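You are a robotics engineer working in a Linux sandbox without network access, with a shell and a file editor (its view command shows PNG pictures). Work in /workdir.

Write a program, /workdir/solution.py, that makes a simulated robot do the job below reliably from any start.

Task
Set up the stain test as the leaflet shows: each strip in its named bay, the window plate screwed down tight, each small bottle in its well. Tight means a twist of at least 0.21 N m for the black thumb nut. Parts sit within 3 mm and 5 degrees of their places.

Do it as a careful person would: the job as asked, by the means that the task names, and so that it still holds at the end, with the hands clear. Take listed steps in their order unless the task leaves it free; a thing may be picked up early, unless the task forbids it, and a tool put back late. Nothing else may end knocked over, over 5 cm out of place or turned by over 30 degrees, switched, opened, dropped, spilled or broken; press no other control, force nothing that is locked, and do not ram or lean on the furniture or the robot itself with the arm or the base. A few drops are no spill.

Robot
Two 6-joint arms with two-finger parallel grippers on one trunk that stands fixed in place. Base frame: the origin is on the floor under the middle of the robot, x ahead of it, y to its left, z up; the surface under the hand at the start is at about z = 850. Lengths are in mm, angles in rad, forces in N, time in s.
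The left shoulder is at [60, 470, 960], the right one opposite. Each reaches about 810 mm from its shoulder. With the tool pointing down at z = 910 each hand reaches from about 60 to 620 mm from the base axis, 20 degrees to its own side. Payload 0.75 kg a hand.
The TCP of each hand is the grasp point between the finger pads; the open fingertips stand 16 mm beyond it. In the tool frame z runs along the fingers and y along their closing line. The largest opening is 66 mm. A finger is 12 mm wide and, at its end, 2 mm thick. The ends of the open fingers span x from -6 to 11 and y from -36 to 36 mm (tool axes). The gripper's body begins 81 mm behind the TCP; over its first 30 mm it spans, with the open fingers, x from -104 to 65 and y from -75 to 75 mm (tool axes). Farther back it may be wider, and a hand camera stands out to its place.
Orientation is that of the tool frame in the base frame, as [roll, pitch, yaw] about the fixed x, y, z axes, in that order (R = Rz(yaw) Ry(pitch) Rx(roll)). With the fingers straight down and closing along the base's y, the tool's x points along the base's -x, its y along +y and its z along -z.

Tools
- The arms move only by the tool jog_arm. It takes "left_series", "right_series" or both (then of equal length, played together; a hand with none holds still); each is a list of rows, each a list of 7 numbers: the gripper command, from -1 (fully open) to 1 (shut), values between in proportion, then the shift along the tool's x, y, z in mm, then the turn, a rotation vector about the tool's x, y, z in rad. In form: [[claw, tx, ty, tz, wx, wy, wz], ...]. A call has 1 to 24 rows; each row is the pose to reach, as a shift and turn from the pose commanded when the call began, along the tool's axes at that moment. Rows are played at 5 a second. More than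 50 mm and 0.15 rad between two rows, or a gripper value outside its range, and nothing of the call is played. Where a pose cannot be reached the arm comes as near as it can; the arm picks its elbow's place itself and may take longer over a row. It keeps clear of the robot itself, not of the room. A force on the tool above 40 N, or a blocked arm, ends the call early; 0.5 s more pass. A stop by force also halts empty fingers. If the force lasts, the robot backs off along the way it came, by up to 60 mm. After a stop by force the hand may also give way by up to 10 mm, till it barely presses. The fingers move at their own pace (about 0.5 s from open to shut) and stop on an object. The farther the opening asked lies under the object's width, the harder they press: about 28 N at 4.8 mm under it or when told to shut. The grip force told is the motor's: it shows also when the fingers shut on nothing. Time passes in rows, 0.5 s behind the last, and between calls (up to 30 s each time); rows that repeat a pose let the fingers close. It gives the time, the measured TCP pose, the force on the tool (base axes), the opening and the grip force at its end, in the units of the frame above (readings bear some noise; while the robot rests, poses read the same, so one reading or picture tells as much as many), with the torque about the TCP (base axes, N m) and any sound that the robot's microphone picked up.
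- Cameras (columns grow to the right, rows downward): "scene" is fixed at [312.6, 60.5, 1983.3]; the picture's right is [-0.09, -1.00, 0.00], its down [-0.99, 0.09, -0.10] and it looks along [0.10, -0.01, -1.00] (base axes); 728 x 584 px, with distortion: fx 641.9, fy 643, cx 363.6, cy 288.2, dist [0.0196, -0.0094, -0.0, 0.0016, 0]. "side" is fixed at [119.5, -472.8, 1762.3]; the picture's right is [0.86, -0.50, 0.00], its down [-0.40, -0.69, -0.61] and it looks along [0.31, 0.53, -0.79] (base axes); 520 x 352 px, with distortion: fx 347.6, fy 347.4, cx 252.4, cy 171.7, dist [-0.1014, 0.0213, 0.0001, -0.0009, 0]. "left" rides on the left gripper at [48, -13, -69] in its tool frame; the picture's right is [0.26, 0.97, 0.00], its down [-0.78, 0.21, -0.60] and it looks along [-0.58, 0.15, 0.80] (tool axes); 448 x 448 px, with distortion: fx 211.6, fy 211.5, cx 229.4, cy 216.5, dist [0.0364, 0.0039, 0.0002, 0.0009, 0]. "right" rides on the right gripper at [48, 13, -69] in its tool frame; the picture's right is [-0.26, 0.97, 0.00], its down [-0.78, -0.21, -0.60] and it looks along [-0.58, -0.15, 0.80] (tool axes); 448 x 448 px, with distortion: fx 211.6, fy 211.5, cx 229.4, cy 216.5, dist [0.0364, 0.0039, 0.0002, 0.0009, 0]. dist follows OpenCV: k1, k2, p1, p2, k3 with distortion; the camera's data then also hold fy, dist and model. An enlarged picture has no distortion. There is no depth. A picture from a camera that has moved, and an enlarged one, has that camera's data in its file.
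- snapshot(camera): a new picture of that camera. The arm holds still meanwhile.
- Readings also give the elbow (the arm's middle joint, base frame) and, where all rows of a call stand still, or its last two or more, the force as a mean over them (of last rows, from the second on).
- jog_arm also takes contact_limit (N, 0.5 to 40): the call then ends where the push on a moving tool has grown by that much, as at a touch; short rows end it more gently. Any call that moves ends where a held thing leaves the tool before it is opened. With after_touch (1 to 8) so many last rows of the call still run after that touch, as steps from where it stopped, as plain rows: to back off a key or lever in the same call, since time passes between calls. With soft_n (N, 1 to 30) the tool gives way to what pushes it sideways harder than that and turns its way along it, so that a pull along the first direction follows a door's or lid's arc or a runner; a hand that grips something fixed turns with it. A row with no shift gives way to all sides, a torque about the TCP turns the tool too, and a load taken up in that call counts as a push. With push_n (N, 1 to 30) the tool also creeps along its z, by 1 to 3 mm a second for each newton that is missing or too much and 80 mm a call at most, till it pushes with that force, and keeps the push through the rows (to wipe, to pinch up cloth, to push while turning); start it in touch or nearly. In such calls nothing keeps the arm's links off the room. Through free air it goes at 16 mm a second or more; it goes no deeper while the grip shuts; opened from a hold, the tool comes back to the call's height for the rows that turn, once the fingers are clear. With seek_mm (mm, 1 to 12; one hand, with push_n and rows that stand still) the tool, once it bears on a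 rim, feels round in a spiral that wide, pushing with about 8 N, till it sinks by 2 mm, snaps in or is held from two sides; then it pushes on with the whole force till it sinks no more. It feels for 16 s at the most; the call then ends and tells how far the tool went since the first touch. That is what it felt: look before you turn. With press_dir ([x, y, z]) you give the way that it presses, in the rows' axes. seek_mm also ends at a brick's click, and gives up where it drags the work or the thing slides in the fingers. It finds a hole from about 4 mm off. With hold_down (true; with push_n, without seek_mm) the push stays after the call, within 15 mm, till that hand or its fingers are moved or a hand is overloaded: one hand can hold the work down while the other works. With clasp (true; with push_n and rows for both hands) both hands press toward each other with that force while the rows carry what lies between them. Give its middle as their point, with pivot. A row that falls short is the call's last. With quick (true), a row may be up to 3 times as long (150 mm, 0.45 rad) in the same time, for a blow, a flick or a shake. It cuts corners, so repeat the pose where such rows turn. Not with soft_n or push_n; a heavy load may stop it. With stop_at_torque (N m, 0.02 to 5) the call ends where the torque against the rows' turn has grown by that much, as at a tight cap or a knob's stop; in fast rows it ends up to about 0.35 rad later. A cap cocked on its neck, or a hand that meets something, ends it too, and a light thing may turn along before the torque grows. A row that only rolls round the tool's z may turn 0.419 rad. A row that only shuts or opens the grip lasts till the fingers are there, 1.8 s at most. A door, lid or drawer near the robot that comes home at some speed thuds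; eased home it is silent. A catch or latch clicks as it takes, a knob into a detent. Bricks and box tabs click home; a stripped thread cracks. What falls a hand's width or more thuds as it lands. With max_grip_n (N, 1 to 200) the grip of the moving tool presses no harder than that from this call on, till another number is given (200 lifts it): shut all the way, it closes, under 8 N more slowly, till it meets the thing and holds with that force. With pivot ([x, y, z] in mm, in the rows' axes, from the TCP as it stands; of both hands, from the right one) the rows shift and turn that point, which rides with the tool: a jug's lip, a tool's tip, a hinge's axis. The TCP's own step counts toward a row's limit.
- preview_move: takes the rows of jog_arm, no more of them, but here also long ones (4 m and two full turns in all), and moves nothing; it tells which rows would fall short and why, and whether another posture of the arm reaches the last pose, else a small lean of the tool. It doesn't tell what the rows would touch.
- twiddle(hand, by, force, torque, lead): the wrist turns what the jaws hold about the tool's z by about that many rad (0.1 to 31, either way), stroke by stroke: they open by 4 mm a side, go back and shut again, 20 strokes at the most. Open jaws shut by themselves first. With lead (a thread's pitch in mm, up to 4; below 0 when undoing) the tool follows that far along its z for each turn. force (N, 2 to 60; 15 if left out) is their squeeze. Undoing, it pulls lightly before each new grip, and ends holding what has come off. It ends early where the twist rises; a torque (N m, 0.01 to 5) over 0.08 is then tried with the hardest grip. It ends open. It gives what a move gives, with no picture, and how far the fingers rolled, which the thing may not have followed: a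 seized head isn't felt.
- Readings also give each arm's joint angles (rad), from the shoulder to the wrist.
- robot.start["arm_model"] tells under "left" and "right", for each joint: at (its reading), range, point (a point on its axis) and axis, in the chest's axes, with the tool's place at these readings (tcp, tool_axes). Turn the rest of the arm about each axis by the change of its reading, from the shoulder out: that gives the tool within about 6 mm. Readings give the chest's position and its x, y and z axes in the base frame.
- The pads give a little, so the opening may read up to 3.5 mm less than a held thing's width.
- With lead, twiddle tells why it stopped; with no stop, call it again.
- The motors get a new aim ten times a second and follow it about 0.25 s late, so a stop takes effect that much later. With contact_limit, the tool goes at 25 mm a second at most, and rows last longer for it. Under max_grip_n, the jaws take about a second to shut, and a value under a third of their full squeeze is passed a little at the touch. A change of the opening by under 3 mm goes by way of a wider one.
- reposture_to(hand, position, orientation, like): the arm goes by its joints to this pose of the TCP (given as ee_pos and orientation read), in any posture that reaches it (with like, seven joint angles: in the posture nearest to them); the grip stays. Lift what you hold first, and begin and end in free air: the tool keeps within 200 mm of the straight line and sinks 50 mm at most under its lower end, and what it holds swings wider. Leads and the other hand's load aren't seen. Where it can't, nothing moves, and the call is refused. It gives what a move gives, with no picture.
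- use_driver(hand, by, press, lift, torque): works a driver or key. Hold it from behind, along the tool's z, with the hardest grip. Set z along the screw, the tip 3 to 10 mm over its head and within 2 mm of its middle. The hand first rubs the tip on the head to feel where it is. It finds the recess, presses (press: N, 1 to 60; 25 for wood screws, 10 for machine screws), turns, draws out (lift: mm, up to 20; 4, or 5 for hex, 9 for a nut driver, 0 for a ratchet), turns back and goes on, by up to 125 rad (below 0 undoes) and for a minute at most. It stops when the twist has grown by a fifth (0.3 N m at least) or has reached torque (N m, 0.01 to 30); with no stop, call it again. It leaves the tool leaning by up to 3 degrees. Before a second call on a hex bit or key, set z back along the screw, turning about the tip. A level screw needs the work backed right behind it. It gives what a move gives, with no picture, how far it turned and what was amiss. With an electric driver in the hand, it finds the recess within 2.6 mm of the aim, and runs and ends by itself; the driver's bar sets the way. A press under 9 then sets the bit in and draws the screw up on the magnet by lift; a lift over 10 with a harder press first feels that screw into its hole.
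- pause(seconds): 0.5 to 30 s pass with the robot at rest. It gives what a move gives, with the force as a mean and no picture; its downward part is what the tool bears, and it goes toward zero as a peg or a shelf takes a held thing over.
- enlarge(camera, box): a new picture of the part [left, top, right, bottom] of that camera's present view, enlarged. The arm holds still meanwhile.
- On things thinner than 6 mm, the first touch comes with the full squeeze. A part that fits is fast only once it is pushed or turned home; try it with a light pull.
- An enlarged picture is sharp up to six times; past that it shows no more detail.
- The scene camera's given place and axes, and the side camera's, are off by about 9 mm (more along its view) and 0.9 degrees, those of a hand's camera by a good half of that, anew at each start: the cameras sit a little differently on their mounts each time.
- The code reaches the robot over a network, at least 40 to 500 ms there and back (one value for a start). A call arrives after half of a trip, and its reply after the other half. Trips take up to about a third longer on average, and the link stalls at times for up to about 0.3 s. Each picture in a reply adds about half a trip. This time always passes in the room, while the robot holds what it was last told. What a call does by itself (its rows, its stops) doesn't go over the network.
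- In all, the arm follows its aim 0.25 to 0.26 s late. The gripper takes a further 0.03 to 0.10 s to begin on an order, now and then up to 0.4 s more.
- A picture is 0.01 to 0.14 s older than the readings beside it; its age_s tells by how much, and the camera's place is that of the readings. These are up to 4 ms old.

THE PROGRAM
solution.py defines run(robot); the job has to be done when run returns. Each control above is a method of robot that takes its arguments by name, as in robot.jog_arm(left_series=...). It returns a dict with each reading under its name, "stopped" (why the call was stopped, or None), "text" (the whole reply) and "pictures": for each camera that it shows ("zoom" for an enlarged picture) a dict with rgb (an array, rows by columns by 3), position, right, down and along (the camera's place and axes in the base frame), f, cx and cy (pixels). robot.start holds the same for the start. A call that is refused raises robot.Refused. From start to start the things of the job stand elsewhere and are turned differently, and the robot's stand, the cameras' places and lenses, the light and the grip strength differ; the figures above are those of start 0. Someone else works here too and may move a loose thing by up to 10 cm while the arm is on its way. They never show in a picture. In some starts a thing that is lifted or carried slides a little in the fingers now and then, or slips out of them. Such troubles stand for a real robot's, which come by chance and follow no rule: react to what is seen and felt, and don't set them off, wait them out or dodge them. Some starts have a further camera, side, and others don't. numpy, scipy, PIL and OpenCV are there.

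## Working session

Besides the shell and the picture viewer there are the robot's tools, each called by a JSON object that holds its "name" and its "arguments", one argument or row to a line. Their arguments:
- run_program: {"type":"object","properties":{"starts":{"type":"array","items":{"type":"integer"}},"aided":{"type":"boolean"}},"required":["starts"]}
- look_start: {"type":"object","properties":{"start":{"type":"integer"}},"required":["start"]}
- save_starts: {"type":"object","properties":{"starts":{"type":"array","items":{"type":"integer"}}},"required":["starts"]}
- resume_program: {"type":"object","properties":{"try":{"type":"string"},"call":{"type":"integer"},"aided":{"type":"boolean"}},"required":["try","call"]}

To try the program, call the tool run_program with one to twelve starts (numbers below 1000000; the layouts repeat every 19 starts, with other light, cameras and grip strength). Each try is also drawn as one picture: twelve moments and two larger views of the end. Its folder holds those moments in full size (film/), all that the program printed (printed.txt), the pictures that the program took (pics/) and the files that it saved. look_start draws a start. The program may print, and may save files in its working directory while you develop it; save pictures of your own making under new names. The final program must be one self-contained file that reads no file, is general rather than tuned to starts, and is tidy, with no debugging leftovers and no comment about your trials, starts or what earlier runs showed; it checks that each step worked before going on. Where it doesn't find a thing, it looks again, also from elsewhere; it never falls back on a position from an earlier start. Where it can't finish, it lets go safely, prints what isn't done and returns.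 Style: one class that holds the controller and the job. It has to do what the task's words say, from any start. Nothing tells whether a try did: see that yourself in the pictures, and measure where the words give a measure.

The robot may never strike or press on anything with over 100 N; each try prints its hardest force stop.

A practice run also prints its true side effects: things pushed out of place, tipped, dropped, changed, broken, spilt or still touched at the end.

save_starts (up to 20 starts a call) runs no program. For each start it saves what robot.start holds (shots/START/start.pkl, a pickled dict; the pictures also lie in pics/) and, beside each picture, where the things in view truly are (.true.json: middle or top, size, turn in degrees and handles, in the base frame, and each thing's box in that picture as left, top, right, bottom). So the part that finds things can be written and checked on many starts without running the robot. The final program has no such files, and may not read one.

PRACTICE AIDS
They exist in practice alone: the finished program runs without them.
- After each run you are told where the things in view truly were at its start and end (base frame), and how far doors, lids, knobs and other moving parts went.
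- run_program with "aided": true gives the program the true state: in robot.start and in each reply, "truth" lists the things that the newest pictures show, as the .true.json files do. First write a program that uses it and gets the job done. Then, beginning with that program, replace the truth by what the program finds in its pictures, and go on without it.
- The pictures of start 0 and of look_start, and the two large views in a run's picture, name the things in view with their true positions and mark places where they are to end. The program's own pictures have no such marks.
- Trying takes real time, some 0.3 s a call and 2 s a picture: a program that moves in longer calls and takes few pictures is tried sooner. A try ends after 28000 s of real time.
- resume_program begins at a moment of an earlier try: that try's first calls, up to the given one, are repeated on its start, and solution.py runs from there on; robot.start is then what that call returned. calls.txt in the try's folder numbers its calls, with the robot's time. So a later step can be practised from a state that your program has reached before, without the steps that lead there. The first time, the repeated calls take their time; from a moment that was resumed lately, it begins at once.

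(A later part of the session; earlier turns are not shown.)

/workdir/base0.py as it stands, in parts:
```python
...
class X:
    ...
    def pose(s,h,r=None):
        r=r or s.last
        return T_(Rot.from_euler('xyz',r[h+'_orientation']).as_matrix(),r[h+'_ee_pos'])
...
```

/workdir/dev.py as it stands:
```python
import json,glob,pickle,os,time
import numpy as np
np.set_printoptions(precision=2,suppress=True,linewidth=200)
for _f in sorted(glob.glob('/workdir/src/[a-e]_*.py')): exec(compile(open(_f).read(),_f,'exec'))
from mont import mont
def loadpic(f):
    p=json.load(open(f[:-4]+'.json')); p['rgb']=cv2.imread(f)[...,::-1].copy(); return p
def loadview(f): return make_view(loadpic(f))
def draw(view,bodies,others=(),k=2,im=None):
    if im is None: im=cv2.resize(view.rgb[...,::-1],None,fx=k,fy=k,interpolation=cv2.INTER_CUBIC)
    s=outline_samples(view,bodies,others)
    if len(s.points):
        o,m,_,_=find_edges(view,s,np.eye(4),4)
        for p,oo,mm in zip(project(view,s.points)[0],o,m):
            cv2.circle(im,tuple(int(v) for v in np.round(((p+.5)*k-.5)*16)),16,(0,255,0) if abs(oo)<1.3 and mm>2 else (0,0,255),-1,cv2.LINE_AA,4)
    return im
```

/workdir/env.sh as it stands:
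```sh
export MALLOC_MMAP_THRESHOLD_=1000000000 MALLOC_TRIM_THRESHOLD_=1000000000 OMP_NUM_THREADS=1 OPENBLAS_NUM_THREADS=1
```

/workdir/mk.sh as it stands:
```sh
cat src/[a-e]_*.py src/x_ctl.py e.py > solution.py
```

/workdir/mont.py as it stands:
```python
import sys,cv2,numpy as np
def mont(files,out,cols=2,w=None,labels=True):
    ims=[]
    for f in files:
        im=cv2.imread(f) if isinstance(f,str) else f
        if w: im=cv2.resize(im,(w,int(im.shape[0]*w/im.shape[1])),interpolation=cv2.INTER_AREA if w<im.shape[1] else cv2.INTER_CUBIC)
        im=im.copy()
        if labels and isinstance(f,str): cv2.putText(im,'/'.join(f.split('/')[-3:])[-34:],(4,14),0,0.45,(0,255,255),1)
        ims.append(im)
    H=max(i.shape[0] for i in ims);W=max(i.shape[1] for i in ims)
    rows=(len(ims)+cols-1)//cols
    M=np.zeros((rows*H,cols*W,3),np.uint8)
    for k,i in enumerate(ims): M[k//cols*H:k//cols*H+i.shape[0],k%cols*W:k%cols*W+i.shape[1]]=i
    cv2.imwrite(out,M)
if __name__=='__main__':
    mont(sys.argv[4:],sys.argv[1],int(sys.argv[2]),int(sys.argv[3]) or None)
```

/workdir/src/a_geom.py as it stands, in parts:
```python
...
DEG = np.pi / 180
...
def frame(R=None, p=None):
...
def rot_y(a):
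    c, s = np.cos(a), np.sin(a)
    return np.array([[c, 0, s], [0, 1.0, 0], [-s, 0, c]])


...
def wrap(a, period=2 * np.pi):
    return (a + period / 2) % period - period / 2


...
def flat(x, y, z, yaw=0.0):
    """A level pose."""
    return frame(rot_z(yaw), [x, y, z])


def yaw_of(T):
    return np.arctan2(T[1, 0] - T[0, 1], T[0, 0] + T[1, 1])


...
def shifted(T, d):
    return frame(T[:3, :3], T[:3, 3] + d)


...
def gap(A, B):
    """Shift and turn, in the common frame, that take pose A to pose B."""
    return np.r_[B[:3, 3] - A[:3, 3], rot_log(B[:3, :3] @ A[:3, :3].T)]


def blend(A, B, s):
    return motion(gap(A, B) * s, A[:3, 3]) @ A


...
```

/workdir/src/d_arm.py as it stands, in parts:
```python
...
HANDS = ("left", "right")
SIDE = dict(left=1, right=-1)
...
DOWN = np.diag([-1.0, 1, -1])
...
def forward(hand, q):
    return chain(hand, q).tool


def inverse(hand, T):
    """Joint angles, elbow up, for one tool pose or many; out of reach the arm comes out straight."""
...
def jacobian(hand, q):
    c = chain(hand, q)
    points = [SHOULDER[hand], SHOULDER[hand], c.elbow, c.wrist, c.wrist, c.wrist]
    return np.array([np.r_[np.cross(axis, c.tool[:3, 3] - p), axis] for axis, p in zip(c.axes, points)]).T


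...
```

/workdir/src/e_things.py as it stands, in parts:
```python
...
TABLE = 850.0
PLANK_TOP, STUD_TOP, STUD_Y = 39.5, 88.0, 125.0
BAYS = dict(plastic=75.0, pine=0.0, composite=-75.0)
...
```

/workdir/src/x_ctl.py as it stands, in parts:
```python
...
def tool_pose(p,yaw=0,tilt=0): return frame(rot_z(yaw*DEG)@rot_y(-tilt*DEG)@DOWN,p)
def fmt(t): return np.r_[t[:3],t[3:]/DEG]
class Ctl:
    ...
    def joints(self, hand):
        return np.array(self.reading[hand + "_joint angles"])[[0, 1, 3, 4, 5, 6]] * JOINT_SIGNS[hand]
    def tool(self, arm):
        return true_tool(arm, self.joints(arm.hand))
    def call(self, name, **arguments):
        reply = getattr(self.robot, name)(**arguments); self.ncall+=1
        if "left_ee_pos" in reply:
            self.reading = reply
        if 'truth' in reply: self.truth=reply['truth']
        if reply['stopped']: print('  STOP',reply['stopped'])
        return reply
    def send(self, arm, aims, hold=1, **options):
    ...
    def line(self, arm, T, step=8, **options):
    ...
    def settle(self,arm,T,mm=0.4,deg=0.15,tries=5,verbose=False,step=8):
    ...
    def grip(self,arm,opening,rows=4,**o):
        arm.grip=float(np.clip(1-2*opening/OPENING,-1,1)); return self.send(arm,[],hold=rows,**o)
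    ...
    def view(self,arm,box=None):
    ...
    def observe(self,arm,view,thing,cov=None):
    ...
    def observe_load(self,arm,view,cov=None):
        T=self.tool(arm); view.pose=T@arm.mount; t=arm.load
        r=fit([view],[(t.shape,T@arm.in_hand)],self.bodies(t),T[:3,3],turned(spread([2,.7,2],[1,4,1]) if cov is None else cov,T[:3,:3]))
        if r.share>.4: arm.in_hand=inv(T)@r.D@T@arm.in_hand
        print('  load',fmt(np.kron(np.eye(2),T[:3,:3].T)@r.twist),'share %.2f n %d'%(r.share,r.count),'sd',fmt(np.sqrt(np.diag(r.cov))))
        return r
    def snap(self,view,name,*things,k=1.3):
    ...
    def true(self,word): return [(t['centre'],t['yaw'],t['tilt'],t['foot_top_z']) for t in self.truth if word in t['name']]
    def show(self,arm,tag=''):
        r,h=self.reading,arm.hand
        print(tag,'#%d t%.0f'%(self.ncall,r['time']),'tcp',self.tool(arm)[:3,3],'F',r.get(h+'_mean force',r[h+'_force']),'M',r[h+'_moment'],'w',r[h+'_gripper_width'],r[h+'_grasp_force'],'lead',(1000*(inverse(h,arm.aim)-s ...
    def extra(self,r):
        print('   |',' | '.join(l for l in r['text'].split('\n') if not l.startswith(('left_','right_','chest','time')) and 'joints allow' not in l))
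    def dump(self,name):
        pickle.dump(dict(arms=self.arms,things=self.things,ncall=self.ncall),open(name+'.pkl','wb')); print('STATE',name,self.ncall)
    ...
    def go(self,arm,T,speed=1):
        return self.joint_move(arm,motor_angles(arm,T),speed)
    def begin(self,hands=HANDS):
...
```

{"name": "run_program", "arguments": {
  "starts": [8,12],
  "aided": true
}}

```text
start 8: the program ran to its end; ended at 57 s after 40 calls; force stops 0; side effects: none; picture: runs/006_start8/film.png
truly, at the start (base frame, mm): plastic test strip middle [498.0, 303.0, 862.0], turned -157.0 degrees; pine test strip middle [338.0, 350.0, 862.0], turned -12.0 degrees; composite test strip middle [289.0, 212.0, 862.0], turned 83.0 degrees; window plate middle [304.0, 20.0, 868.0], turned -92.0 degrees; small ketchup bottle middle [478.0, -285.0, 920.0], turned -122.0 degrees; small mustard bottle middle [379.0, -322.0, 920.0], turned 166.0 degrees; black thumb nut middle [331.0, -184.0, 859.0], turned 139.0 degrees; black thumb nut middle [390.0, -415.0, 859.0], turned 140.0 degrees; plate rest middle [304.0, 20.0, 857.0], turned -92.0 degrees; stain test plank middle [460.0, -10.0, 894.0], turned -90.0 degrees; stain test leaflet middle [670.0, 16.0, 983.0], turned -90.0 degrees
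truly, at the end (base frame, mm): plastic test strip middle [460.0, 65.0, 903.0], turned -90.0 degrees; pine test strip middle [338.0, 350.0, 862.0], turned -12.0 degrees; composite test strip middle [289.0, 212.0, 862.0], turned 83.0 degrees; window plate middle [304.0, 20.0, 868.0], turned -92.0 degrees; small ketchup bottle middle [478.0, -285.0, 920.0], turned -122.0 degrees; small mustard bottle middle [379.0, -322.0, 920.0], turned 166.0 degrees; black thumb nut middle [331.0, -184.0, 859.0], turned 139.0 degrees; black thumb nut middle [390.0, -415.0, 859.0], turned 140.0 degrees; stain test plank middle [460.0, -10.0, 894.0], turned -90.0 degrees; plate rest middle [304.0, 20.0, 857.0], turned -92.0 degrees; stain test leaflet middle [670.0, 16.0, 983.0], turned -90.0 degrees
871.36] F [-4.41, 1.86, 3.66] M [-0.15, -0.19, 0.08] w 49.1 21.9 lead [-7.  9.  4. 14. -5. -8.]
lifted #20 t34 tcp [497.55 300.7  970.18] F [-1.3, 1.7, -8.3] M [-0.17, -0.32, 0.01] w 49.1 21.9 lead [ -4. -31. -10.  10.   1.  -3.]
  load [ 0.13 -1.31 -0.17  0.16 -0.23  0.05] share 0.65 n 50 sd [0.12 0.07 0.19 0.28 0.86 0.14]
  see plank [-0.12 -0.51  0.29 -0.1   0.06 -0.01] share 0.88 n 113 sd [0.28 0.14 0.34 0.15 0.31 0.11]
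  load [-0.    0.06 -0.35  0.34 -0.46 -0.03] share 0.51 n 33 sd [0.14 0.19 0.25 0.87 0.46 0.26]
   settle [ -1.08  -1.55 -17.89   0.23   0.53  -0.06] dq [ -2.   2.  57.  -4. -49.  -1.] lead [ -4. -49.  28.   3. -15.  -4.]
   settle [ 1.21 -0.47  2.33 -0.74 -0.29  0.04] dq [  3. -10.  12.  -6. -14.   2.] lead [ -1. -16.  39.   3. -24.  -1.]
   settle [ 1.08  0.78  2.35 -0.13  0.   -0.06] dq [ 3.  1. -9. -2.  7.  4.] lead [  2. -48.  30.   6. -17.   0.]
   settle [-1.73  1.17 -1.86  0.35  0.49 -0.35] dq [-0. -1.  9. -2.  3.  6.] lead [  3. -50.  19.   4. -12.   2.]
   settle [ 0.3  -0.29 -0.52  0.07  0.05 -0.34] dq [-0.  6. -9.  0.  5.  6.] lead [  3. -43.  20.   4.  -7.   2.]
   settle [-0.03 -1.55 -1.13 -0.04 -0.08  0.06] dq [-2.  6. -7.  0.  0. -3.] lead [  1. -44.  11.   4. -12.   0.]
   settle [-0.99  1.02 -6.77  0.56  0.53  0.18] dq [-0.  6. 12.  0. -4. -3.] lead [ -2. -38.  23.   4. -16.  -1.]
  see plank [ 0.1  -0.41  0.49  0.06 -0.07  0.01] share 0.92 n 73 sd [0.21 0.11 0.36 0.14 0.22 0.09]
  load [-0.16  0.02  0.4   0.02  1.41  0.04] share 0.57 n 37 sd [0.14 0.13 0.32 0.99 0.4  0.16]
miss [ 0.83 -0.85 -9.92  0.19 -1.4   0.22] [([460.0, 66.0, 914.0], -90.0, 2, [899.0, 928.0])]
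 #35 t51 tcp [460.47  65.85 920.54] F [17.6, -15.0, 2.6] M [0.25, 0.23, -0.05] w 49.1 21.7 lead [ -2. -29.  15.   4.  -7.  -5.]
STATE near 35
down #36 t53 tcp [460.03  65.42 910.72] F [18.6, -17.0, 6.2] M [0.1, 0.29, -0.07] w 49.1 21.7 lead [ -4. -31.  23.  12. -19.  -7.]
  see plank [-0.26  0.38 -0.96  0.06 -0.03  0.  ] share 0.90 n 56 sd [0.21 0.12 0.32 0.14 0.17 0.11]
  load [ 0.08 -0.02 -0.01 -0.09 -0.25  0.03] share 0.66 n 53 sd [0.06 0.13 0.3  0.94 0.39 0.14]
miss [ 0.67 -0.08 -1.01  0.08 -0.36 -0.08] [([460.0, 65.0, 905.0], -90.0, 1, [892.0, 918.0])]
   | 
  see plank [ 0.18 -0.82  0.76 -0.07 -0.   -0.  ] share 0.92 n 229 sd [0.27 0.15 0.29 0.14 0.21 0.11]
  see plastic [-2.09 -1.1   1.67  0.08  2.52 -0.36] share 0.91 n 90 sd [0.15 0.43 0.43 1.24 0.88 0.22]
miss [ 0.95  0.02 -3.66 -0.08 -2.21  0.26] [([460.0, 65.0, 903.0], -90.0, 0, [891.0, 916.0])]

start 12: the program ran to its end; ended at 64 s after 41 calls; force stops 0; side effects: none; picture: runs/006_start12/film.png
truly, at the start (base frame, mm): plastic test strip middle [317.0, 462.0, 862.0], turned -77.0 degrees; pine test strip middle [558.0, 422.0, 862.0], turned -105.0 degrees; composite test strip middle [319.0, 331.0, 862.0], turned -78.0 degrees; window plate middle [310.0, -19.0, 868.0], turned -92.0 degrees; small ketchup bottle middle [322.0, -210.0, 920.0], turned 148.0 degrees; small mustard bottle middle [378.0, -329.0, 920.0], turned 96.0 degrees; black thumb nut middle [424.0, -258.0, 859.0], turned -75.0 degrees; black thumb nut middle [291.0, -297.0, 859.0], turned -50.0 degrees; plate rest middle [310.0, -19.0, 857.0], turned -92.0 degrees; stain test plank middle [460.0, 40.0, 894.0], turned -90.0 degrees; stain test leaflet middle [653.0, 13.0, 983.0], turned -92.0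 degrees
truly, at the end (base frame, mm): plastic test strip middle [460.0, 115.0, 903.0], turned -90.0 degrees; pine test strip middle [558.0, 422.0, 862.0], turned -105.0 degrees; composite test strip middle [319.0, 331.0, 862.0], turned -78.0 degrees; window plate middle [310.0, -19.0, 868.0], turned -92.0 degrees; small ketchup bottle middle [322.0, -210.0, 920.0], turned 148.0 degrees; small mustard bottle middle [378.0, -329.0, 920.0], turned 96.0 degrees; black thumb nut middle [424.0, -258.0, 859.0], turned -75.0 degrees; black thumb nut middle [291.0, -297.0, 859.0], turned -50.0 degrees; stain test plank middle [460.0, 40.0, 894.0], turned -90.0 degrees; stain test leaflet middle [653.0, 13.0, 983.0], turned -92.0 degrees; plate rest middle [310.0, -19.0, 857.0], turned -92.0 degrees
.31 463.45 871.27] F [-8.24, 0.81, -0.01] M [-0.03, -0.23, -0.01] w 49.1 25.3 lead [ -4.   8.  -6.  20.   1. -12.]
lifted #20 t36 tcp [313.14 461.37 964.02] F [-1.9, -3.2, -27.4] M [-0.9, -0.07, -0.11] w 49.1 24.6 lead [ -6. -30. -26.  34.   4. -20.]
  load [-1.13  0.95 -0.82  0.09 -0.18 -0.08] share 0.98 n 84 sd [0.11 0.11 0.17 0.63 0.28 0.14]
  see plank [-0.43 -0.47  0.37  0.06  0.1   0.1 ] share 0.91 n 169 sd [0.25 0.14 0.33 0.15 0.28 0.09]
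  load [-0.08  0.03  0.33  0.01  0.29 -0.11] share 0.57 n 46 sd [0.21 0.19 0.48 0.99 0.69 0.25]
   settle [  0.02  -0.23 -14.2    0.09  -0.37  -0.07] dq [ -2.   4.  41.   5. -48.  -1.] lead [  2. -34.   6.   2.  -1.   2.]
   settle [-0.66  1.04 -1.48  0.28 -0.15 -0.03] dq [-1. -3. 11.  5. -6. -1.] lead [-3.  2. 17.  8. -8.  0.]
   settle [ 0.71 -0.55  4.16 -0.5   0.01  0.11] dq [ 3. -3. -8. -7.  6.  2.] lead [ -1. -38.   9.   2.  -2.   1.]
   settle [ 0.51  0.18  0.6  -0.38 -0.03  0.09] dq [ 3. -3.  4. -5. -5.  2.] lead [  4. -43.   2.  -3.  -5.   3.]
   settle [ 0.09 -0.16 -0.47  0.04 -0.25 -0.02] dq [-1. -1.  4.  3. -5. -1.] lead [  4. -45.  13.   0.  -7.   3.]
   settle [-0.39 -0.17 -0.57 -0.07  0.24 -0.03] dq [ 1.  2. -1. -4.  2.  2.] lead [ -0. -43.  14.  -1.  -7.   2.]
   settle [ 0.45 -0.4   0.91 -0.1   0.03 -0.04] dq [ 1.  2. -6. -2.  4.  2.] lead [-0.  3.  9. -1. -2.  4.]
  see plank [ 0.21  0.41  0.47 -0.01  0.03  0.04] share 0.88 n 132 sd [0.2  0.13 0.3  0.12 0.22 0.07]
  load [-0.   -0.   -0.03 -0.01 -0.09 -0.  ] share 0.71 n 59 sd [0.16 0.14 0.33 0.98 0.48 0.18]
miss [ 0.95  0.27 -5.97 -0.14 -0.06  0.38] [([459.0, 115.0, 910.0], -90.0, 0, [897.0, 923.0])]
 #36 t57 tcp [459.67 114.66 916.31] F [-12.6, 10.9, -1.7] M [0.17, 0.07, 0.01] w 49.1 25.3 lead [-0.  3. -1. -1. -5. -0.]
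STATE near 36
down #37 t59 tcp [460.5  114.83 911.55] F [2.1, -2.4, 4.3] M [0.26, 0.1, -0.01] w 49.1 24.9 lead [  3.   2.  18.   1. -12.  -2.]
  see plank [-0.33  0.05 -0.12  0.01  0.02 -0.01] share 0.85 n 117 sd [0.17 0.12 0.29 0.11 0.18 0.07]
  load [ 0.04 -0.03 -0.05 -0.02 -0.07  0.04] share 0.71 n 59 sd [0.15 0.13 0.31 0.98 0.44 0.17]
miss [-0.14  0.19 -1.38 -0.06 -0.06  0.28] [([461.0, 115.0, 906.0], -90.0, 0, [893.0, 918.0])]
   | 
  see plank [-0.18 -0.24 -0.79  0.    0.06 -0.03] share 0.86 n 254 sd [0.24 0.15 0.28 0.13 0.2  0.1 ]
  see plastic [-1.76  0.56 -0.17 -0.64  3.97 -0.46] share 0.83 n 68 sd [0.17 0.56 0.65 1.67 0.86 0.25]
miss [ 0.76 -0.31 -1.19  0.69 -3.86  0.68] [([460.0, 115.0, 903.0], -90.0, 0, [891.0, 916.0])]
```

```bash
cd /workdir && head -22 runs/006_start8/printed.txt; rm -f v/a.png; python3 mont.py v/a.png 4 400 runs/006_start8/d0*.png runs/006_start8/film/*11*; ls runs/006_start8 runs/006_start8/film
```

```text
mount left [ 3.71 -1.   -3.8   0.24 -0.06 -0.19] 0.98
mount right [-2.65 -0.5   4.27  0.41 -0.14 -0.44] 0.98
  see plank [-17.68   1.07  -4.44  -1.52   4.58   0.9 ] share 0.99 n 494 sd [0.5  0.34 0.76 0.35 0.5  0.18]
  see plank [ 5.1   0.13  3.53 -0.68 -0.37  0.53] share 0.95 n 412 sd [0.41 0.19 0.37 0.15 0.32 0.14]
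  see plank [ 0.99 -0.05 -0.5   0.08 -0.23  0.1 ] share 0.95 n 340 sd [0.47 0.13 0.42 0.17 0.35 0.15]
  see plastic [ 1.83  0.01  0.25 -0.16 -0.13  0.11] share 1.00 n 99 sd [0.22 0.16 0.31 0.4  0.59 0.17]
   settle [  2.92  -0.54 -42.31  -0.09  -0.52  -0.02] dq [  -0.   54.   60.    2. -123.   -0.] lead [ -6.   7.   6.  12.  -7. -10.]
   settle [ 0.22  1.25 -0.61  0.18  0.24  0.19] dq [ 2.  3. -3.  2.  5. -2.] lead [ -4.  10.   2.  13.  -2. -12.]
   settle [-0.54 -1.38  1.3  -0.07 -0.15 -0.28] dq [-3. -4.  2. -0. -1.  2.] lead [  1.   6. -10.  14.   7.  -9.]
   settle [ 0.6  -1.67 -1.06 -0.23 -0.28 -0.23] dq [-2.  1.  2. -2. -9.  3.] lead [ -6. -29.   4.  12.  -1.  -9.]
   settle [ 1.82  2.57 -0.82  0.99 -0.6  -0.78] dq [-2.  1.  1. 22. -6.  3.] lead [-8.  7.  6. 14. -8. -9.]
  see plastic [ 0.72 -0.07  0.47 -0.28 -0.11  0.04] share 0.97 n 87 sd [0.16 0.1  0.17 0.25 0.52 0.11]
 #18 t30 tcp [497.56 301.63 871.83] F [1.6, -0.7, 3.9] M [0.05, 0.36, 0.03] w 66.0 0.2 lead [-7. 10.  4. 15. -5. -6.]
   | 
gripped #19 t32 tcp [497.54 301.83 871.36] F [-4.41, 1.86, 3.66] M [-0.15, -0.19, 0.08] w 49.1 21.9 lead [-7.  9.  4. 14. -5. -8.]
lifted #20 t34 tcp [497.55 300.7  970.18] F [-1.3, 1.7, -8.3] M [-0.17, -0.32, 0.01] w 49.1 21.9 lead [ -4. -31. -10.  10.   1.  -3.]
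  load [ 0.13 -1.31 -0.17  0.16 -0.23  0.05] share 0.65 n 50 sd [0.12 0.07 0.19 0.28 0.86 0.14]
  see plank [-0.12 -0.51  0.29 -0.1   0.06 -0.01] share 0.88 n 113 sd [0.28 0.14 0.34 0.15 0.31 0.11]
  load [-0.    0.06 -0.35  0.34 -0.46 -0.03] share 0.51 n 33 sd [0.14 0.19 0.25 0.87 0.46 0.26]
   settle [ -1.08  -1.55 -17.89   0.23   0.53  -0.06] dq [ -2.   2.  57.  -4. -49.  -1.] lead [ -4. -49.  28.   3. -15.  -4.]
   settle [ 1.21 -0.47  2.33 -0.74 -0.29  0.04] dq [  3. -10.  12.  -6. -14.   2.] lead [ -1. -16.  39.   3. -24.  -1.]
   settle [ 1.08  0.78  2.35 -0.13  0.   -0.06] dq [ 3.  1. -9. -2.  7.  4.] lead [  2. -48.  30.   6. -17.   0.]
runs/006_start8:
calls.txt
d012_hover.png
d018_down.png
d021_held.png
d027_over.png
d035_near.png
d037_in.png
d040_left.png
film
film.png
near.pkl
pics
printed.txt
solution.py

runs/006_start8/film:
00_0s.png
01_7s.png
02_12s.png
03_19s.png
04_26s.png
05_32s.png
06_32s.png
07_38s.png
08_43s.png
09_49s.png
10_55s.png
11_57s.png
```

View /workdir/v/a.png

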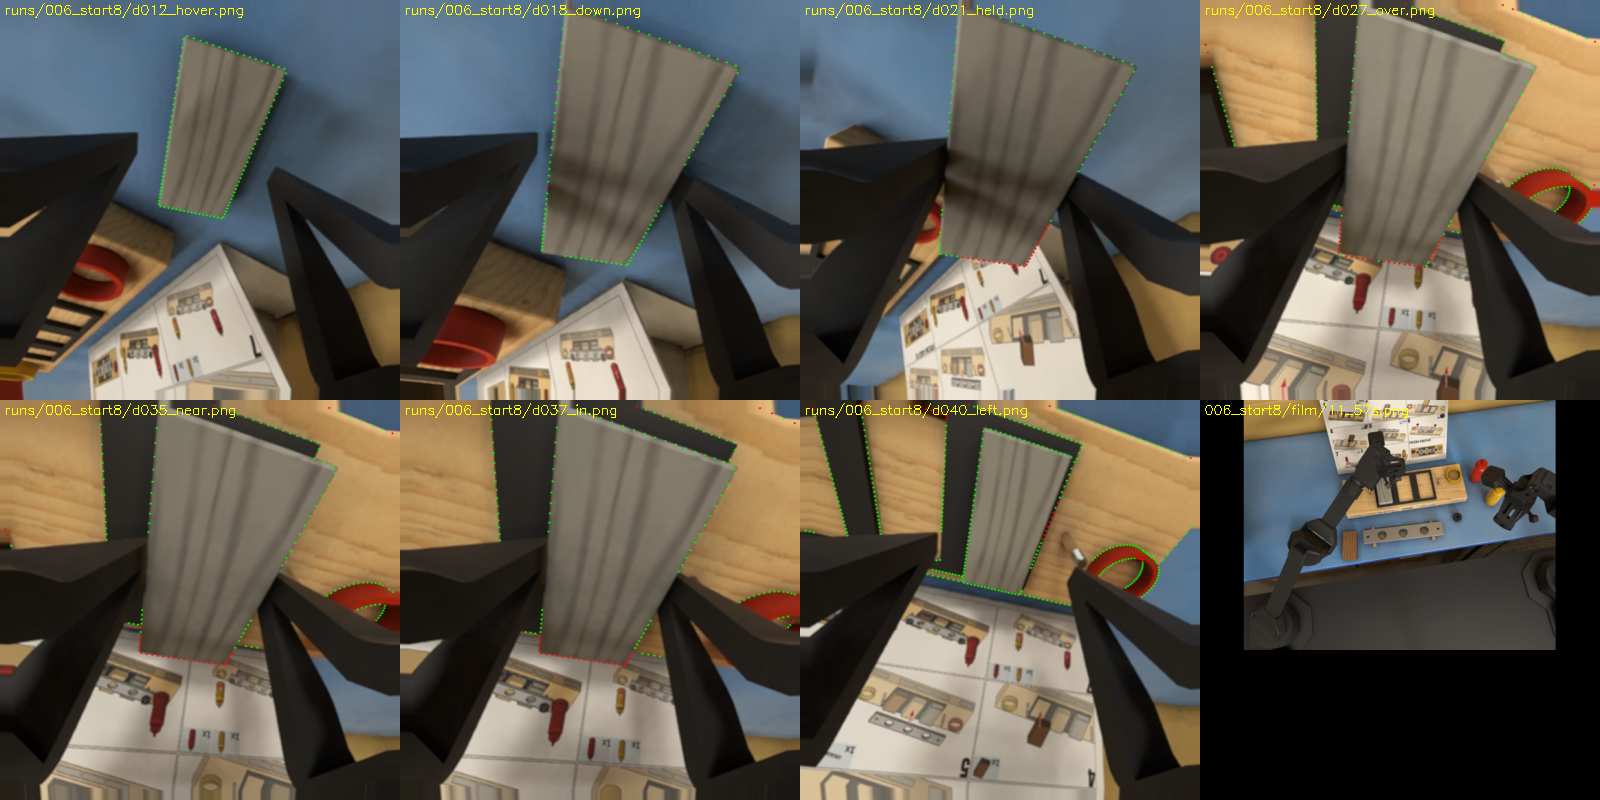

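```bash
cd /workdir && cat > e.py <<'E'
def run(robot):
    c=Ctl(robot); a=c.arms['left']; L=[]
    for h in HANDS: c.go(c.arms[h],tool_pose([250,SIDE[h]*260,1100],-SIDE[h]*45))
    T=tool_pose([440,130,1010],0,10)
    r=c.call('reposture_to',hand='left',position=T[:3,3].tolist(),orientation=Rotation.from_matrix(T[:3,:3]).as_euler('xyz').tolist()); a.aim=T; c.extra(r); c.show(a)
    q0=inverse('left',T)
    def step(d,hold=1,tag=0):
        c.send(a,[forward('left',q0+d)],hold=hold); L.append(np.r_[tag,c.reading['time'],d*1000,(c.joints('left')-q0)*1000,c.reading['left_force'],c.reading['left_moment']])
    amp=np.array([14,45,28,14,14,10])/1000
    for s in np.r_[np.linspace(0,1,8),np.linspace(1,-1,21),np.linspace(-1,1,21)]: step(s*amp)
    for s in (-3,0,0,0,3,0,0,0,-1.5,-1.5,0,0,1.5,1.5,0,0): step(s*amp,tag=1)
    for k in range(3):
        step(np.random.choice([-3,3],6)*amp,tag=2)
        s=np.array([1,-.9,.8,-.7,.6,-.5,.4,-.3,.2,-.1,0])
        c.send(a,[forward('left',q0+v*amp) for v in np.repeat(s,2)]); step(0*amp,tag=3)
    np.savetxt('id.txt',L,'%7.1f')
E
sh mk.sh
```

```text
(no output)
```

{"name": "run_program", "arguments": {
  "starts": [8,3],
  "aided": true
}}

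```text
start 8: the program ran to its end; ended at 102 s after 81 calls; force stops 0; side effects: none; picture: runs/007_start8/film.png
truly, at the start (base frame, mm): plastic test strip middle [498.0, 303.0, 862.0], turned -157.0 degrees; pine test strip middle [338.0, 350.0, 862.0], turned -12.0 degrees; composite test strip middle [289.0, 212.0, 862.0], turned 83.0 degrees; window plate middle [304.0, 20.0, 868.0], turned -92.0 degrees; small ketchup bottle middle [478.0, -285.0, 920.0], turned -122.0 degrees; small mustard bottle middle [379.0, -322.0, 920.0], turned 166.0 degrees; black thumb nut middle [331.0, -184.0, 859.0], turned 139.0 degrees; black thumb nut middle [390.0, -415.0, 859.0], turned 140.0 degrees; plate rest middle [304.0, 20.0, 857.0], turned -92.0 degrees; stain test plank middle [460.0, -10.0, 894.0], turned -90.0 degrees; stain test leaflet middle [670.0, 16.0, 983.0], turned -90.0 degrees
truly, at the end (base frame, mm): plastic test strip middle [498.0, 303.0, 862.0], turned -157.0 degrees; pine test strip middle [338.0, 350.0, 862.0], turned -12.0 degrees; composite test strip middle [289.0, 212.0, 862.0], turned 83.0 degrees; window plate middle [304.0, 20.0, 868.0], turned -92.0 degrees; small ketchup bottle middle [478.0, -285.0, 920.0], turned -122.0 degrees; small mustard bottle middle [379.0, -322.0, 920.0], turned 166.0 degrees; black thumb nut middle [331.0, -184.0, 859.0], turned 139.0 degrees; black thumb nut middle [390.0, -415.0, 859.0], turned 140.0 degrees; stain test plank middle [460.0, -10.0, 894.0], turned -90.0 degrees; plate rest middle [304.0, 20.0, 857.0], turned -92.0 degrees; stain test leaflet middle [670.0, 16.0, 983.0], turned -90.0 degrees
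   | 
 #3 t7 tcp [ 435.49  130.54 1002.26] F [-12.5, 10.9, -5.3] M [0.22, 0.19, 0.0] w 66.0 0.0 lead [  4.  -6. -15.   3.  -5.  -7.]

start 3: the program ran to its end; ended at 112 s after 81 calls; force stops 0; side effects: none; picture: runs/007_start3/film.png
truly, at the start (base frame, mm): plastic test strip middle [514.0, 343.0, 862.0], turned -136.0 degrees; pine test strip middle [375.0, 372.0, 862.0], turned -85.0 degrees; composite test strip middle [332.0, 256.0, 862.0], turned 8.0 degrees; window plate middle [355.0, 25.0, 868.0], turned -95.0 degrees; small ketchup bottle middle [398.0, -330.0, 920.0], turned -179.0 degrees; small mustard bottle middle [402.0, -419.0, 920.0], turned 85.0 degrees; black thumb nut middle [323.0, -316.0, 859.0], turned -103.0 degrees; black thumb nut middle [535.0, -265.0, 859.0], turned -50.0 degrees; plate rest middle [355.0, 25.0, 857.0], turned -95.0 degrees; stain test plank middle [510.0, 40.0, 894.0], turned -90.0 degrees
truly, at the end (base frame, mm): plastic test strip middle [514.0, 343.0, 862.0], turned -136.0 degrees; pine test strip middle [375.0, 372.0, 862.0], turned -85.0 degrees; composite test strip middle [332.0, 256.0, 862.0], turned 8.0 degrees; window plate middle [355.0, 25.0, 868.0], turned -95.0 degrees; small ketchup bottle middle [398.0, -330.0, 920.0], turned -179.0 degrees; small mustard bottle middle [402.0, -419.0, 920.0], turned 85.0 degrees; black thumb nut middle [323.0, -316.0, 859.0], turned -103.0 degrees; black thumb nut middle [535.0, -265.0, 859.0], turned -50.0 degrees; stain test plank middle [510.0, 40.0, 894.0], turned -90.0 degrees; plate rest middle [355.0, 25.0, 857.0], turned -95.0 degrees; stain test leaflet middle [709.0, 122.0, 983.0], turned -89.0 degrees
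   | 
 #3 t7 tcp [ 435.83  131.64 1003.23] F [-11.6, 10.9, -3.7] M [0.08, 0.25, 0.01] w 66.0 0.1 lead [  2.  -4. -15.   3.  -7.  -4.]
```

```bash
cd /workdir && cat > plot.py <<'E'
import numpy as np,cv2
def plot(series,size=(420,300),title='',dots=True):
    W,H=size;im=np.full((H,W,3),255,np.uint8)
    X=np.concatenate([s[0] for s in series]);Y=np.concatenate([s[1] for s in series])
    x0,x1,y0,y1=X.min(),X.max()+1e-9,Y.min(),Y.max()+1e-9
    P=lambda x,y:np.int32(np.c_[35+(np.asarray(x)-x0)/(x1-x0)*(W-45),H-20-(np.asarray(y)-y0)/(y1-y0)*(H-40)])
    def ticks(a,b):
        s=10**np.floor(np.log10((b-a)/3));s*=[k for k in(1,2,5,10) if (b-a)/(s*k)<9][0];return np.arange(np.ceil(a/s),b/s)*s
    for t in ticks(x0,x1): p=P([t,t],[y0,y1]);cv2.line(im,p[0],p[1],(225,)*3);cv2.putText(im,'%g'%t,(p[0,0]-8,H-5),0,.35,(0,0,0))
    for t in ticks(y0,y1): p=P([x0,x1],[t,t]);cv2.line(im,p[0],p[1],(225,)*3);cv2.putText(im,'%.3g'%t,(1,p[0,1]+3),0,.35,(0,0,0))
    for s,c in zip(series,[(200,0,0),(0,0,220),(0,150,0),(150,0,150),(0,140,200),(0,0,0)]*5):
        p=P(s[0],s[1]);cv2.polylines(im,[p],False,c,1,cv2.LINE_AA)
        if dots:
            for q in p: cv2.circle(im,q,2,c,-1)
    cv2.putText(im,title,(40,12),0,.45,(0,0,0));return im
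def grid(ims,cols,out='v/a.png'):
    while len(ims)%cols: ims.append(ims[0]*0)
    cv2.imwrite(out,np.vstack([np.hstack(ims[i:i+cols]) for i in range(0,len(ims),cols)]))
E
rm -f v/a.png; python3 - <<'E'
from plot import *
np.set_printoptions(precision=0,suppress=True,linewidth=200)
A=[np.loadtxt(f'runs/007_start{s}/id.txt') for s in(8,3)]
grid([plot([(a[a[:,0]==0,2+j],a[a[:,0]==0,8+j]) for a in A],title=f'joint {j}: q vs cmd') for j in range(6)],3)
for a in A: print(a[a[:,0]>0][:,[0,*range(2,14)]])
E
```

```text
[[   1.  -42. -135.  -84.  -42.  -42.  -30.  -42.  -99.  -53.  -39.  -48.  -29.]
 [   1.    0.    0.    0.    0.    0.    0.   -2.    4.    4.   -3.   -2.   -5.]
 [   1.    0.    0.    0.    0.    0.    0.   -2.    4.    6.   -3.   -2.   -5.]
 [   1.    0.    0.    0.    0.    0.    0.   -2.    4.    6.   -3.   -2.   -5.]
 [   1.   42.  135.   84.   42.   42.   30.   38.  142.   83.   39.   41.   27.]
 [   1.    0.    0.    0.    0.    0.    0.   -2.   44.   11.    1.    7.    2.]
 [   1.    0.    0.    0.    0.    0.    0.   -2.   44.   11.    1.    7.    2.]
 [   1.    0.    0.    0.    0.    0.    0.   -2.   44.   10.    1.    7.    2.]
 [   1.  -21.  -68.  -42.  -21.  -21.  -15.  -20.  -24.  -29.  -20.  -18.  -12.]
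 [   1.  -21.  -68.  -42.  -21.  -21.  -15.  -20.  -24.  -29.  -20.  -18.  -14.]
 [   1.    0.    0.    0.    0.    0.    0.   -2.   11.   -6.   -6.   -4.   -1.]
 [   1.    0.    0.    0.    0.    0.    0.   -2.   13.   -4.   -6.   -4.   -1.]
 [   1.   21.   68.   42.   21.   21.   15.   17.   77.   39.   18.   17.   11.]
 [   1.   21.   68.   42.   21.   21.   15.   17.   77.   39.   20.   17.   11.]
 [   1.    0.    0.    0.    0.    0.    0.    5.   39.   16.   -4.   -4.    6.]
 [   1.    0.    0.    0.    0.    0.    0.    5.   39.   16.   -4.   -4.    6.]
 [   2.  -42. -135.   84.   42.  -42.   30.  -39.  -90.   79.   39.  -35.   32.]
 [   3.    0.    0.    0.    0.    0.    0.    3.   21.    1.   -3.    1.    2.]
 [   2.   42.  135.   84.   42.   42.  -30.   36.  140.   83.   38.   40.  -31.]
 [   3.    0.    0.    0.    0.    0.    0.   -2.   26.   -3.   -3.    3.    0.]
 [   2.  -42.  135.  -84.  -42.   42.  -30.  -39.  143.  -73.  -43.   40.  -26.]
 [   3.    0.    0.    0.    0.    0.    0.    1.   28.    1.   -3.    0.    2.]]
[[   1.  -42. -135.  -84.  -42.  -42.  -30.  -44.  -96.  -64.  -39.  -44.  -31.]
 [   1.    0.    0.    0.    0.    0.    0.   -2.    4.   -3.   -4.    0.    0.]
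 [   1.    0.    0.    0.    0.    0.    0.   -2.    4.   -1.   -4.    0.    0.]
 [   1.    0.    0.    0.    0.    0.    0.   -0.    6.   -1.   -4.    0.    0.]
 [   1.   42.  135.   84.   42.   42.   30.   41.  138.   90.   38.   31.   30.]
 [   1.    0.    0.    0.    0.    0.    0.    5.   49.   11.    1.    3.    4.]
 [   1.    0.    0.    0.    0.    0.    0.    5.   47.   11.    1.    3.    4.]
 [   1.    0.    0.    0.    0.    0.    0.    5.   47.   10.    1.    3.    4.]
 [   1.  -21.  -68.  -42.  -21.  -21.  -15.  -16.  -17.  -39.  -25.  -14.   -7.]
 [   1.  -21.  -68.  -42.  -21.  -21.  -15.  -16.  -17.  -41.  -25.  -14.   -7.]
 [   1.    0.    0.    0.    0.    0.    0.   -0.   13.  -11.   -3.    1.    0.]
 [   1.    0.    0.    0.    0.    0.    0.   -0.   13.  -11.   -3.    1.    0.]
 [   1.   21.   68.   42.   21.   21.   15.   19.   74.   41.   18.   17.   11.]
 [   1.   21.   68.   42.   21.   21.   15.   19.   74.   41.   18.   17.   11.]
 [   1.    0.    0.    0.    0.    0.    0.    3.   51.    6.    1.    7.    6.]
 [   1.    0.    0.    0.    0.    0.    0.    3.   47.    6.    1.    3.    6.]
 [   2.   42. -135.  -84.   42.  -42.  -30.   41.  -94.  -67.   38.  -41.  -26.]
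 [   3.    0.    0.    0.    0.    0.    0.   -0.   28.   15.    1.   -6.   -1.]
 [   2.   42. -135.   84.  -42.  -42.   30.   40.  -89.   83.  -43.  -37.   25.]
 [   3.    0.    0.    0.    0.    0.    0.    1.   23.    4.   -1.    5.    0.]
 [   2.   42.  135.  -84.   42.  -42.   30.   45.  147.  -78.   41.  -37.   35.]
 [   3.    0.    0.    0.    0.    0.    0.   -0.   23.    6.   -1.    1.    0.]]
```

View /workdir/v/a.png

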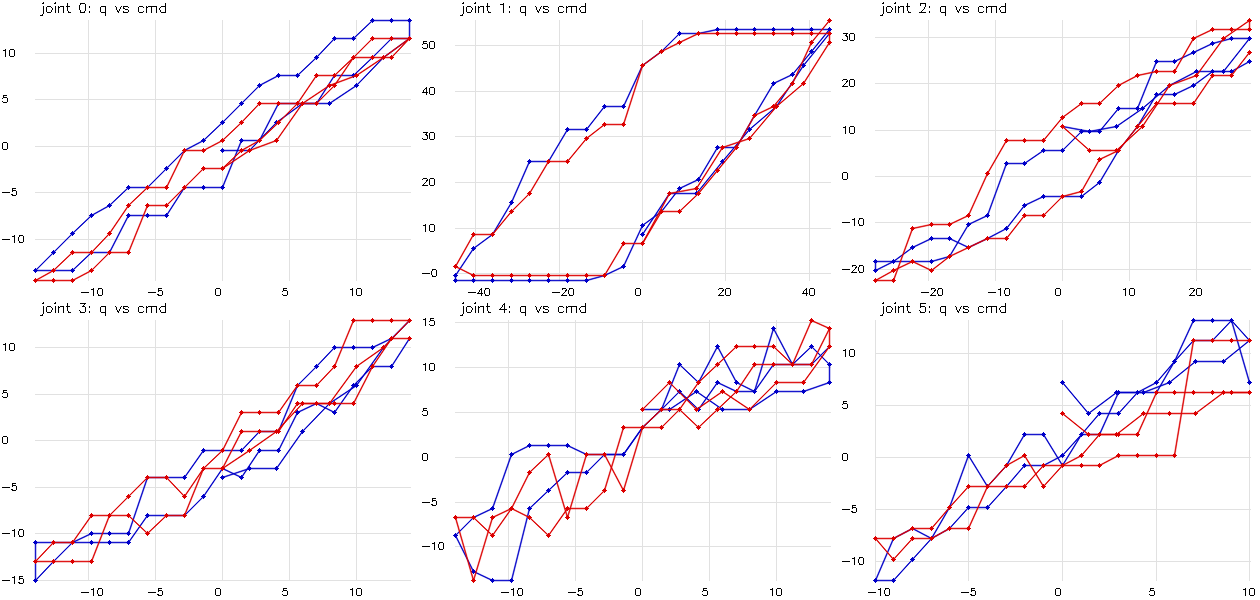

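```bash
cd /workdir && rm -f v/a.png; . ./env.sh; python3 - <<'E'
from dev import *
from plot import *
A=[np.loadtxt(f'runs/007_start{s}/id.txt') for s in(8,3)]
T=frame(rot_y(-10*DEG)@DOWN,[440,130,1010]);q0=inverse('left',T);print(q0)
ims=[]
S=[[] for j in range(6)]
for a in A:
    tau=np.array([jacobian('left',q0+r[8:14]/1000).T@np.r_[r[14:17]/1000,r[17:20]] for r in a]);lead=a[:,2:8]-a[:,8:14]
    for j in range(6):
        p=np.polyfit(lead[:,j],tau[:,j],1);print(j,p[0]*1000,p[1],np.std(tau[:,j]-np.polyval(p,lead[:,j])));S[j].append((lead[:,j],tau[:,j]))
grid([plot(S[j],title=f'joint {j}: tau vs lead') for j in range(6)],3)
E
```

```text
[-0.78  0.45  1.11  0.12  1.46 -0.78]
0 -64.19637973039606 -0.011569581341769438 0.2853383718265696
1 -81.27299573716975 -1.724029008481204 1.090564198854097
2 -103.45062188888836 -0.4671399564733884 1.8638694980730288
3 -11.394335233524858 0.00948536439110761 0.14385362843756866
4 -7.5528397350005765 -0.18401458473904242 1.2091859532157712
5 -0.7787426544838693 -0.003096885723272947 0.04356045047036846
0 -89.98275992454026 0.0396450382977508 0.30254861641498193
1 -86.67254469031853 -1.8702861292139237 0.9780892249035824
2 -118.61591247100822 -0.4869699502135808 1.591993027089349
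3 -14.300733846273445 0.0025087637683970897 0.14080430924541748
4 -25.8328113162887 -0.17454162635909753 1.1527645925678092
5 -2.0038998836371325 0.001043162610981269 0.034702786545772586
```

View /workdir/v/a.png

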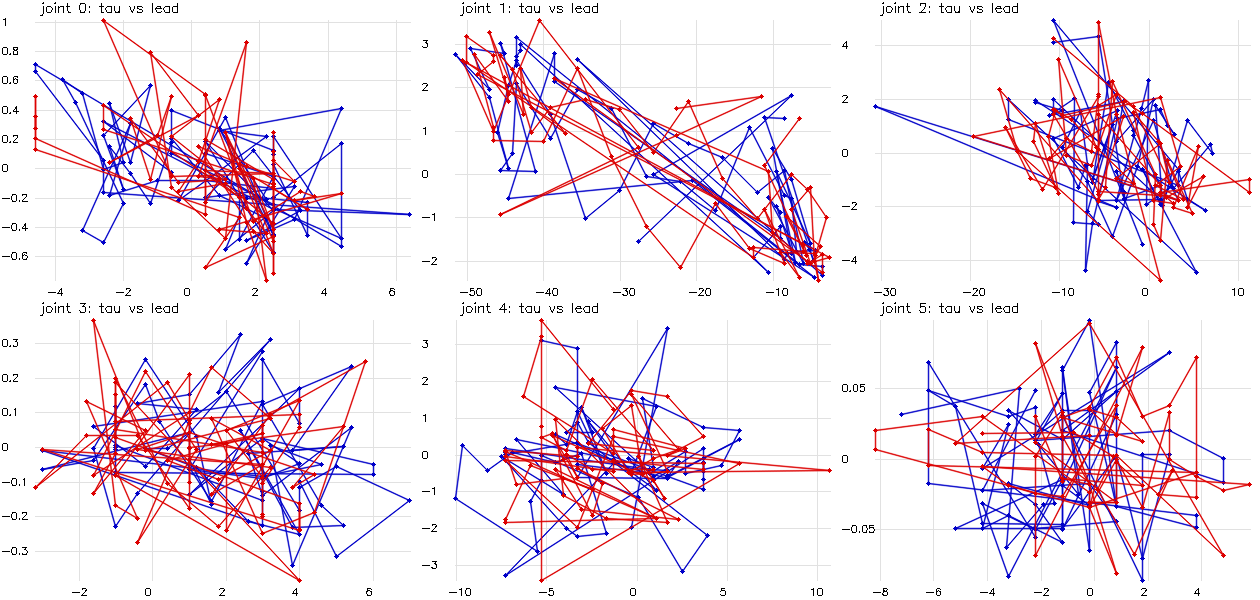

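```bash
cd /workdir && sed -i 's/PLANK_TOP, STUD_TOP, STUD_Y = 39.5/PLANK_TOP, STUD_TOP, STUD_Y = 40.0/' src/e_things.py && cat >> src/x_ctl.py <<'E'
    def sync(self,arm,T=None):
        T=arm.aim if T is None else T
        r=self.call('reposture_to',hand=arm.hand,position=T[:3,3].tolist(),orientation=Rotation.from_matrix(T[:3,:3]).as_euler('xyz').tolist()); arm.aim=T
    def pick(self,a,t,G,**o):
        self.go(a,shifted(t.pose@G,[0,0,100])); self.settle(a,shifted(t.pose@G,[0,0,45]),3,1,step=25,tries=2)
        v=self.view(a); self.observe(a,v,t); self.snap(v,'hover',t)
        self.settle(a,t.pose@G,mm=1.5,deg=.6,tries=2); v=self.view(a); self.observe(a,v,t)
        self.grip(a,0,**o); a.load=t; a.in_hand=inv(self.tool(a))@t.pose
        self.line(a,shifted(self.tool(a),[0,0,100]),20); self.show(a,'lifted')
        v=self.view(a); self.observe_load(a,v); self.snap(v,'held',t)
E
cat > e.py <<'E'
def run(robot):
    c=Ctl(robot); c.begin(['left']); a=c.arms['left']; P=c.things['plank']; t=c.things['plastic']; c.sync(a)
    yaw=wrap(yaw_of(t.pose),np.pi)
    if abs(wrap(yaw_of(t.pose)-yaw))>1: t.pose=t.pose@flat(0,0,0,np.pi)
    c.pick(a,t,tool_pose([0,0,22],0,0))
    goal=P.pose@flat(0,75,41)
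    c.go(a,shifted(goal@inv(a.in_hand),[0,0,70])); c.settle(a,shifted(goal@inv(a.in_hand),[0,0,25]),2,.5,tries=2)
    v=c.view(a); c.observe(a,v,P); c.observe_load(a,v); c.snap(v,'over',t,P)
    c.dump('over')
    L=[];q0=inverse('left',a.aim)
    for j in (0,2,3,4,5):
        for s in np.r_[np.linspace(0,1,6),np.linspace(1,-1,11)[1:],np.linspace(-1,0,6)[1:]]:
            d=np.eye(6)[j]*s*.015
            c.send(a,[forward('left',q0+d)],hold=1); L.append(np.r_[j,c.reading['time'],d*1000,(c.joints('left')-q0)*1000,c.reading['left_force'],c.reading['left_moment']])
    np.savetxt('id.txt',L,'%7.1f')
    for off in ([0,0,0],[1.5,0,0],[0,1.5,0],[-3,0,0],[0,-3,0],[0,0,2]):
        G=goal@flat(off[0],off[1],0,off[2]*DEG)
        c.settle(a,shifted(G@inv(a.in_hand),[0,0,12]),1,.4,tries=3); m0=fmt(gap(goal,c.tool(a)@a.in_hand)); A=a.aim
        for z in (12,18,24):
            c.send(a,[blend(a.aim,shifted(A,[0,0,-z]),s) for s in(.33,.66,1)]); print(off,z,m0[[0,1,2,5]],fmt(gap(goal,c.tool(a)@a.in_hand)),c.reading['left_force'],c.true('plastic')[0][:3])
        c.line(a,shifted(c.tool(a),[0,0,25]))
        v=c.view(a); c.observe(a,v,P); c.observe_load(a,v)
E
sh mk.sh
```

```text
(no output)
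```

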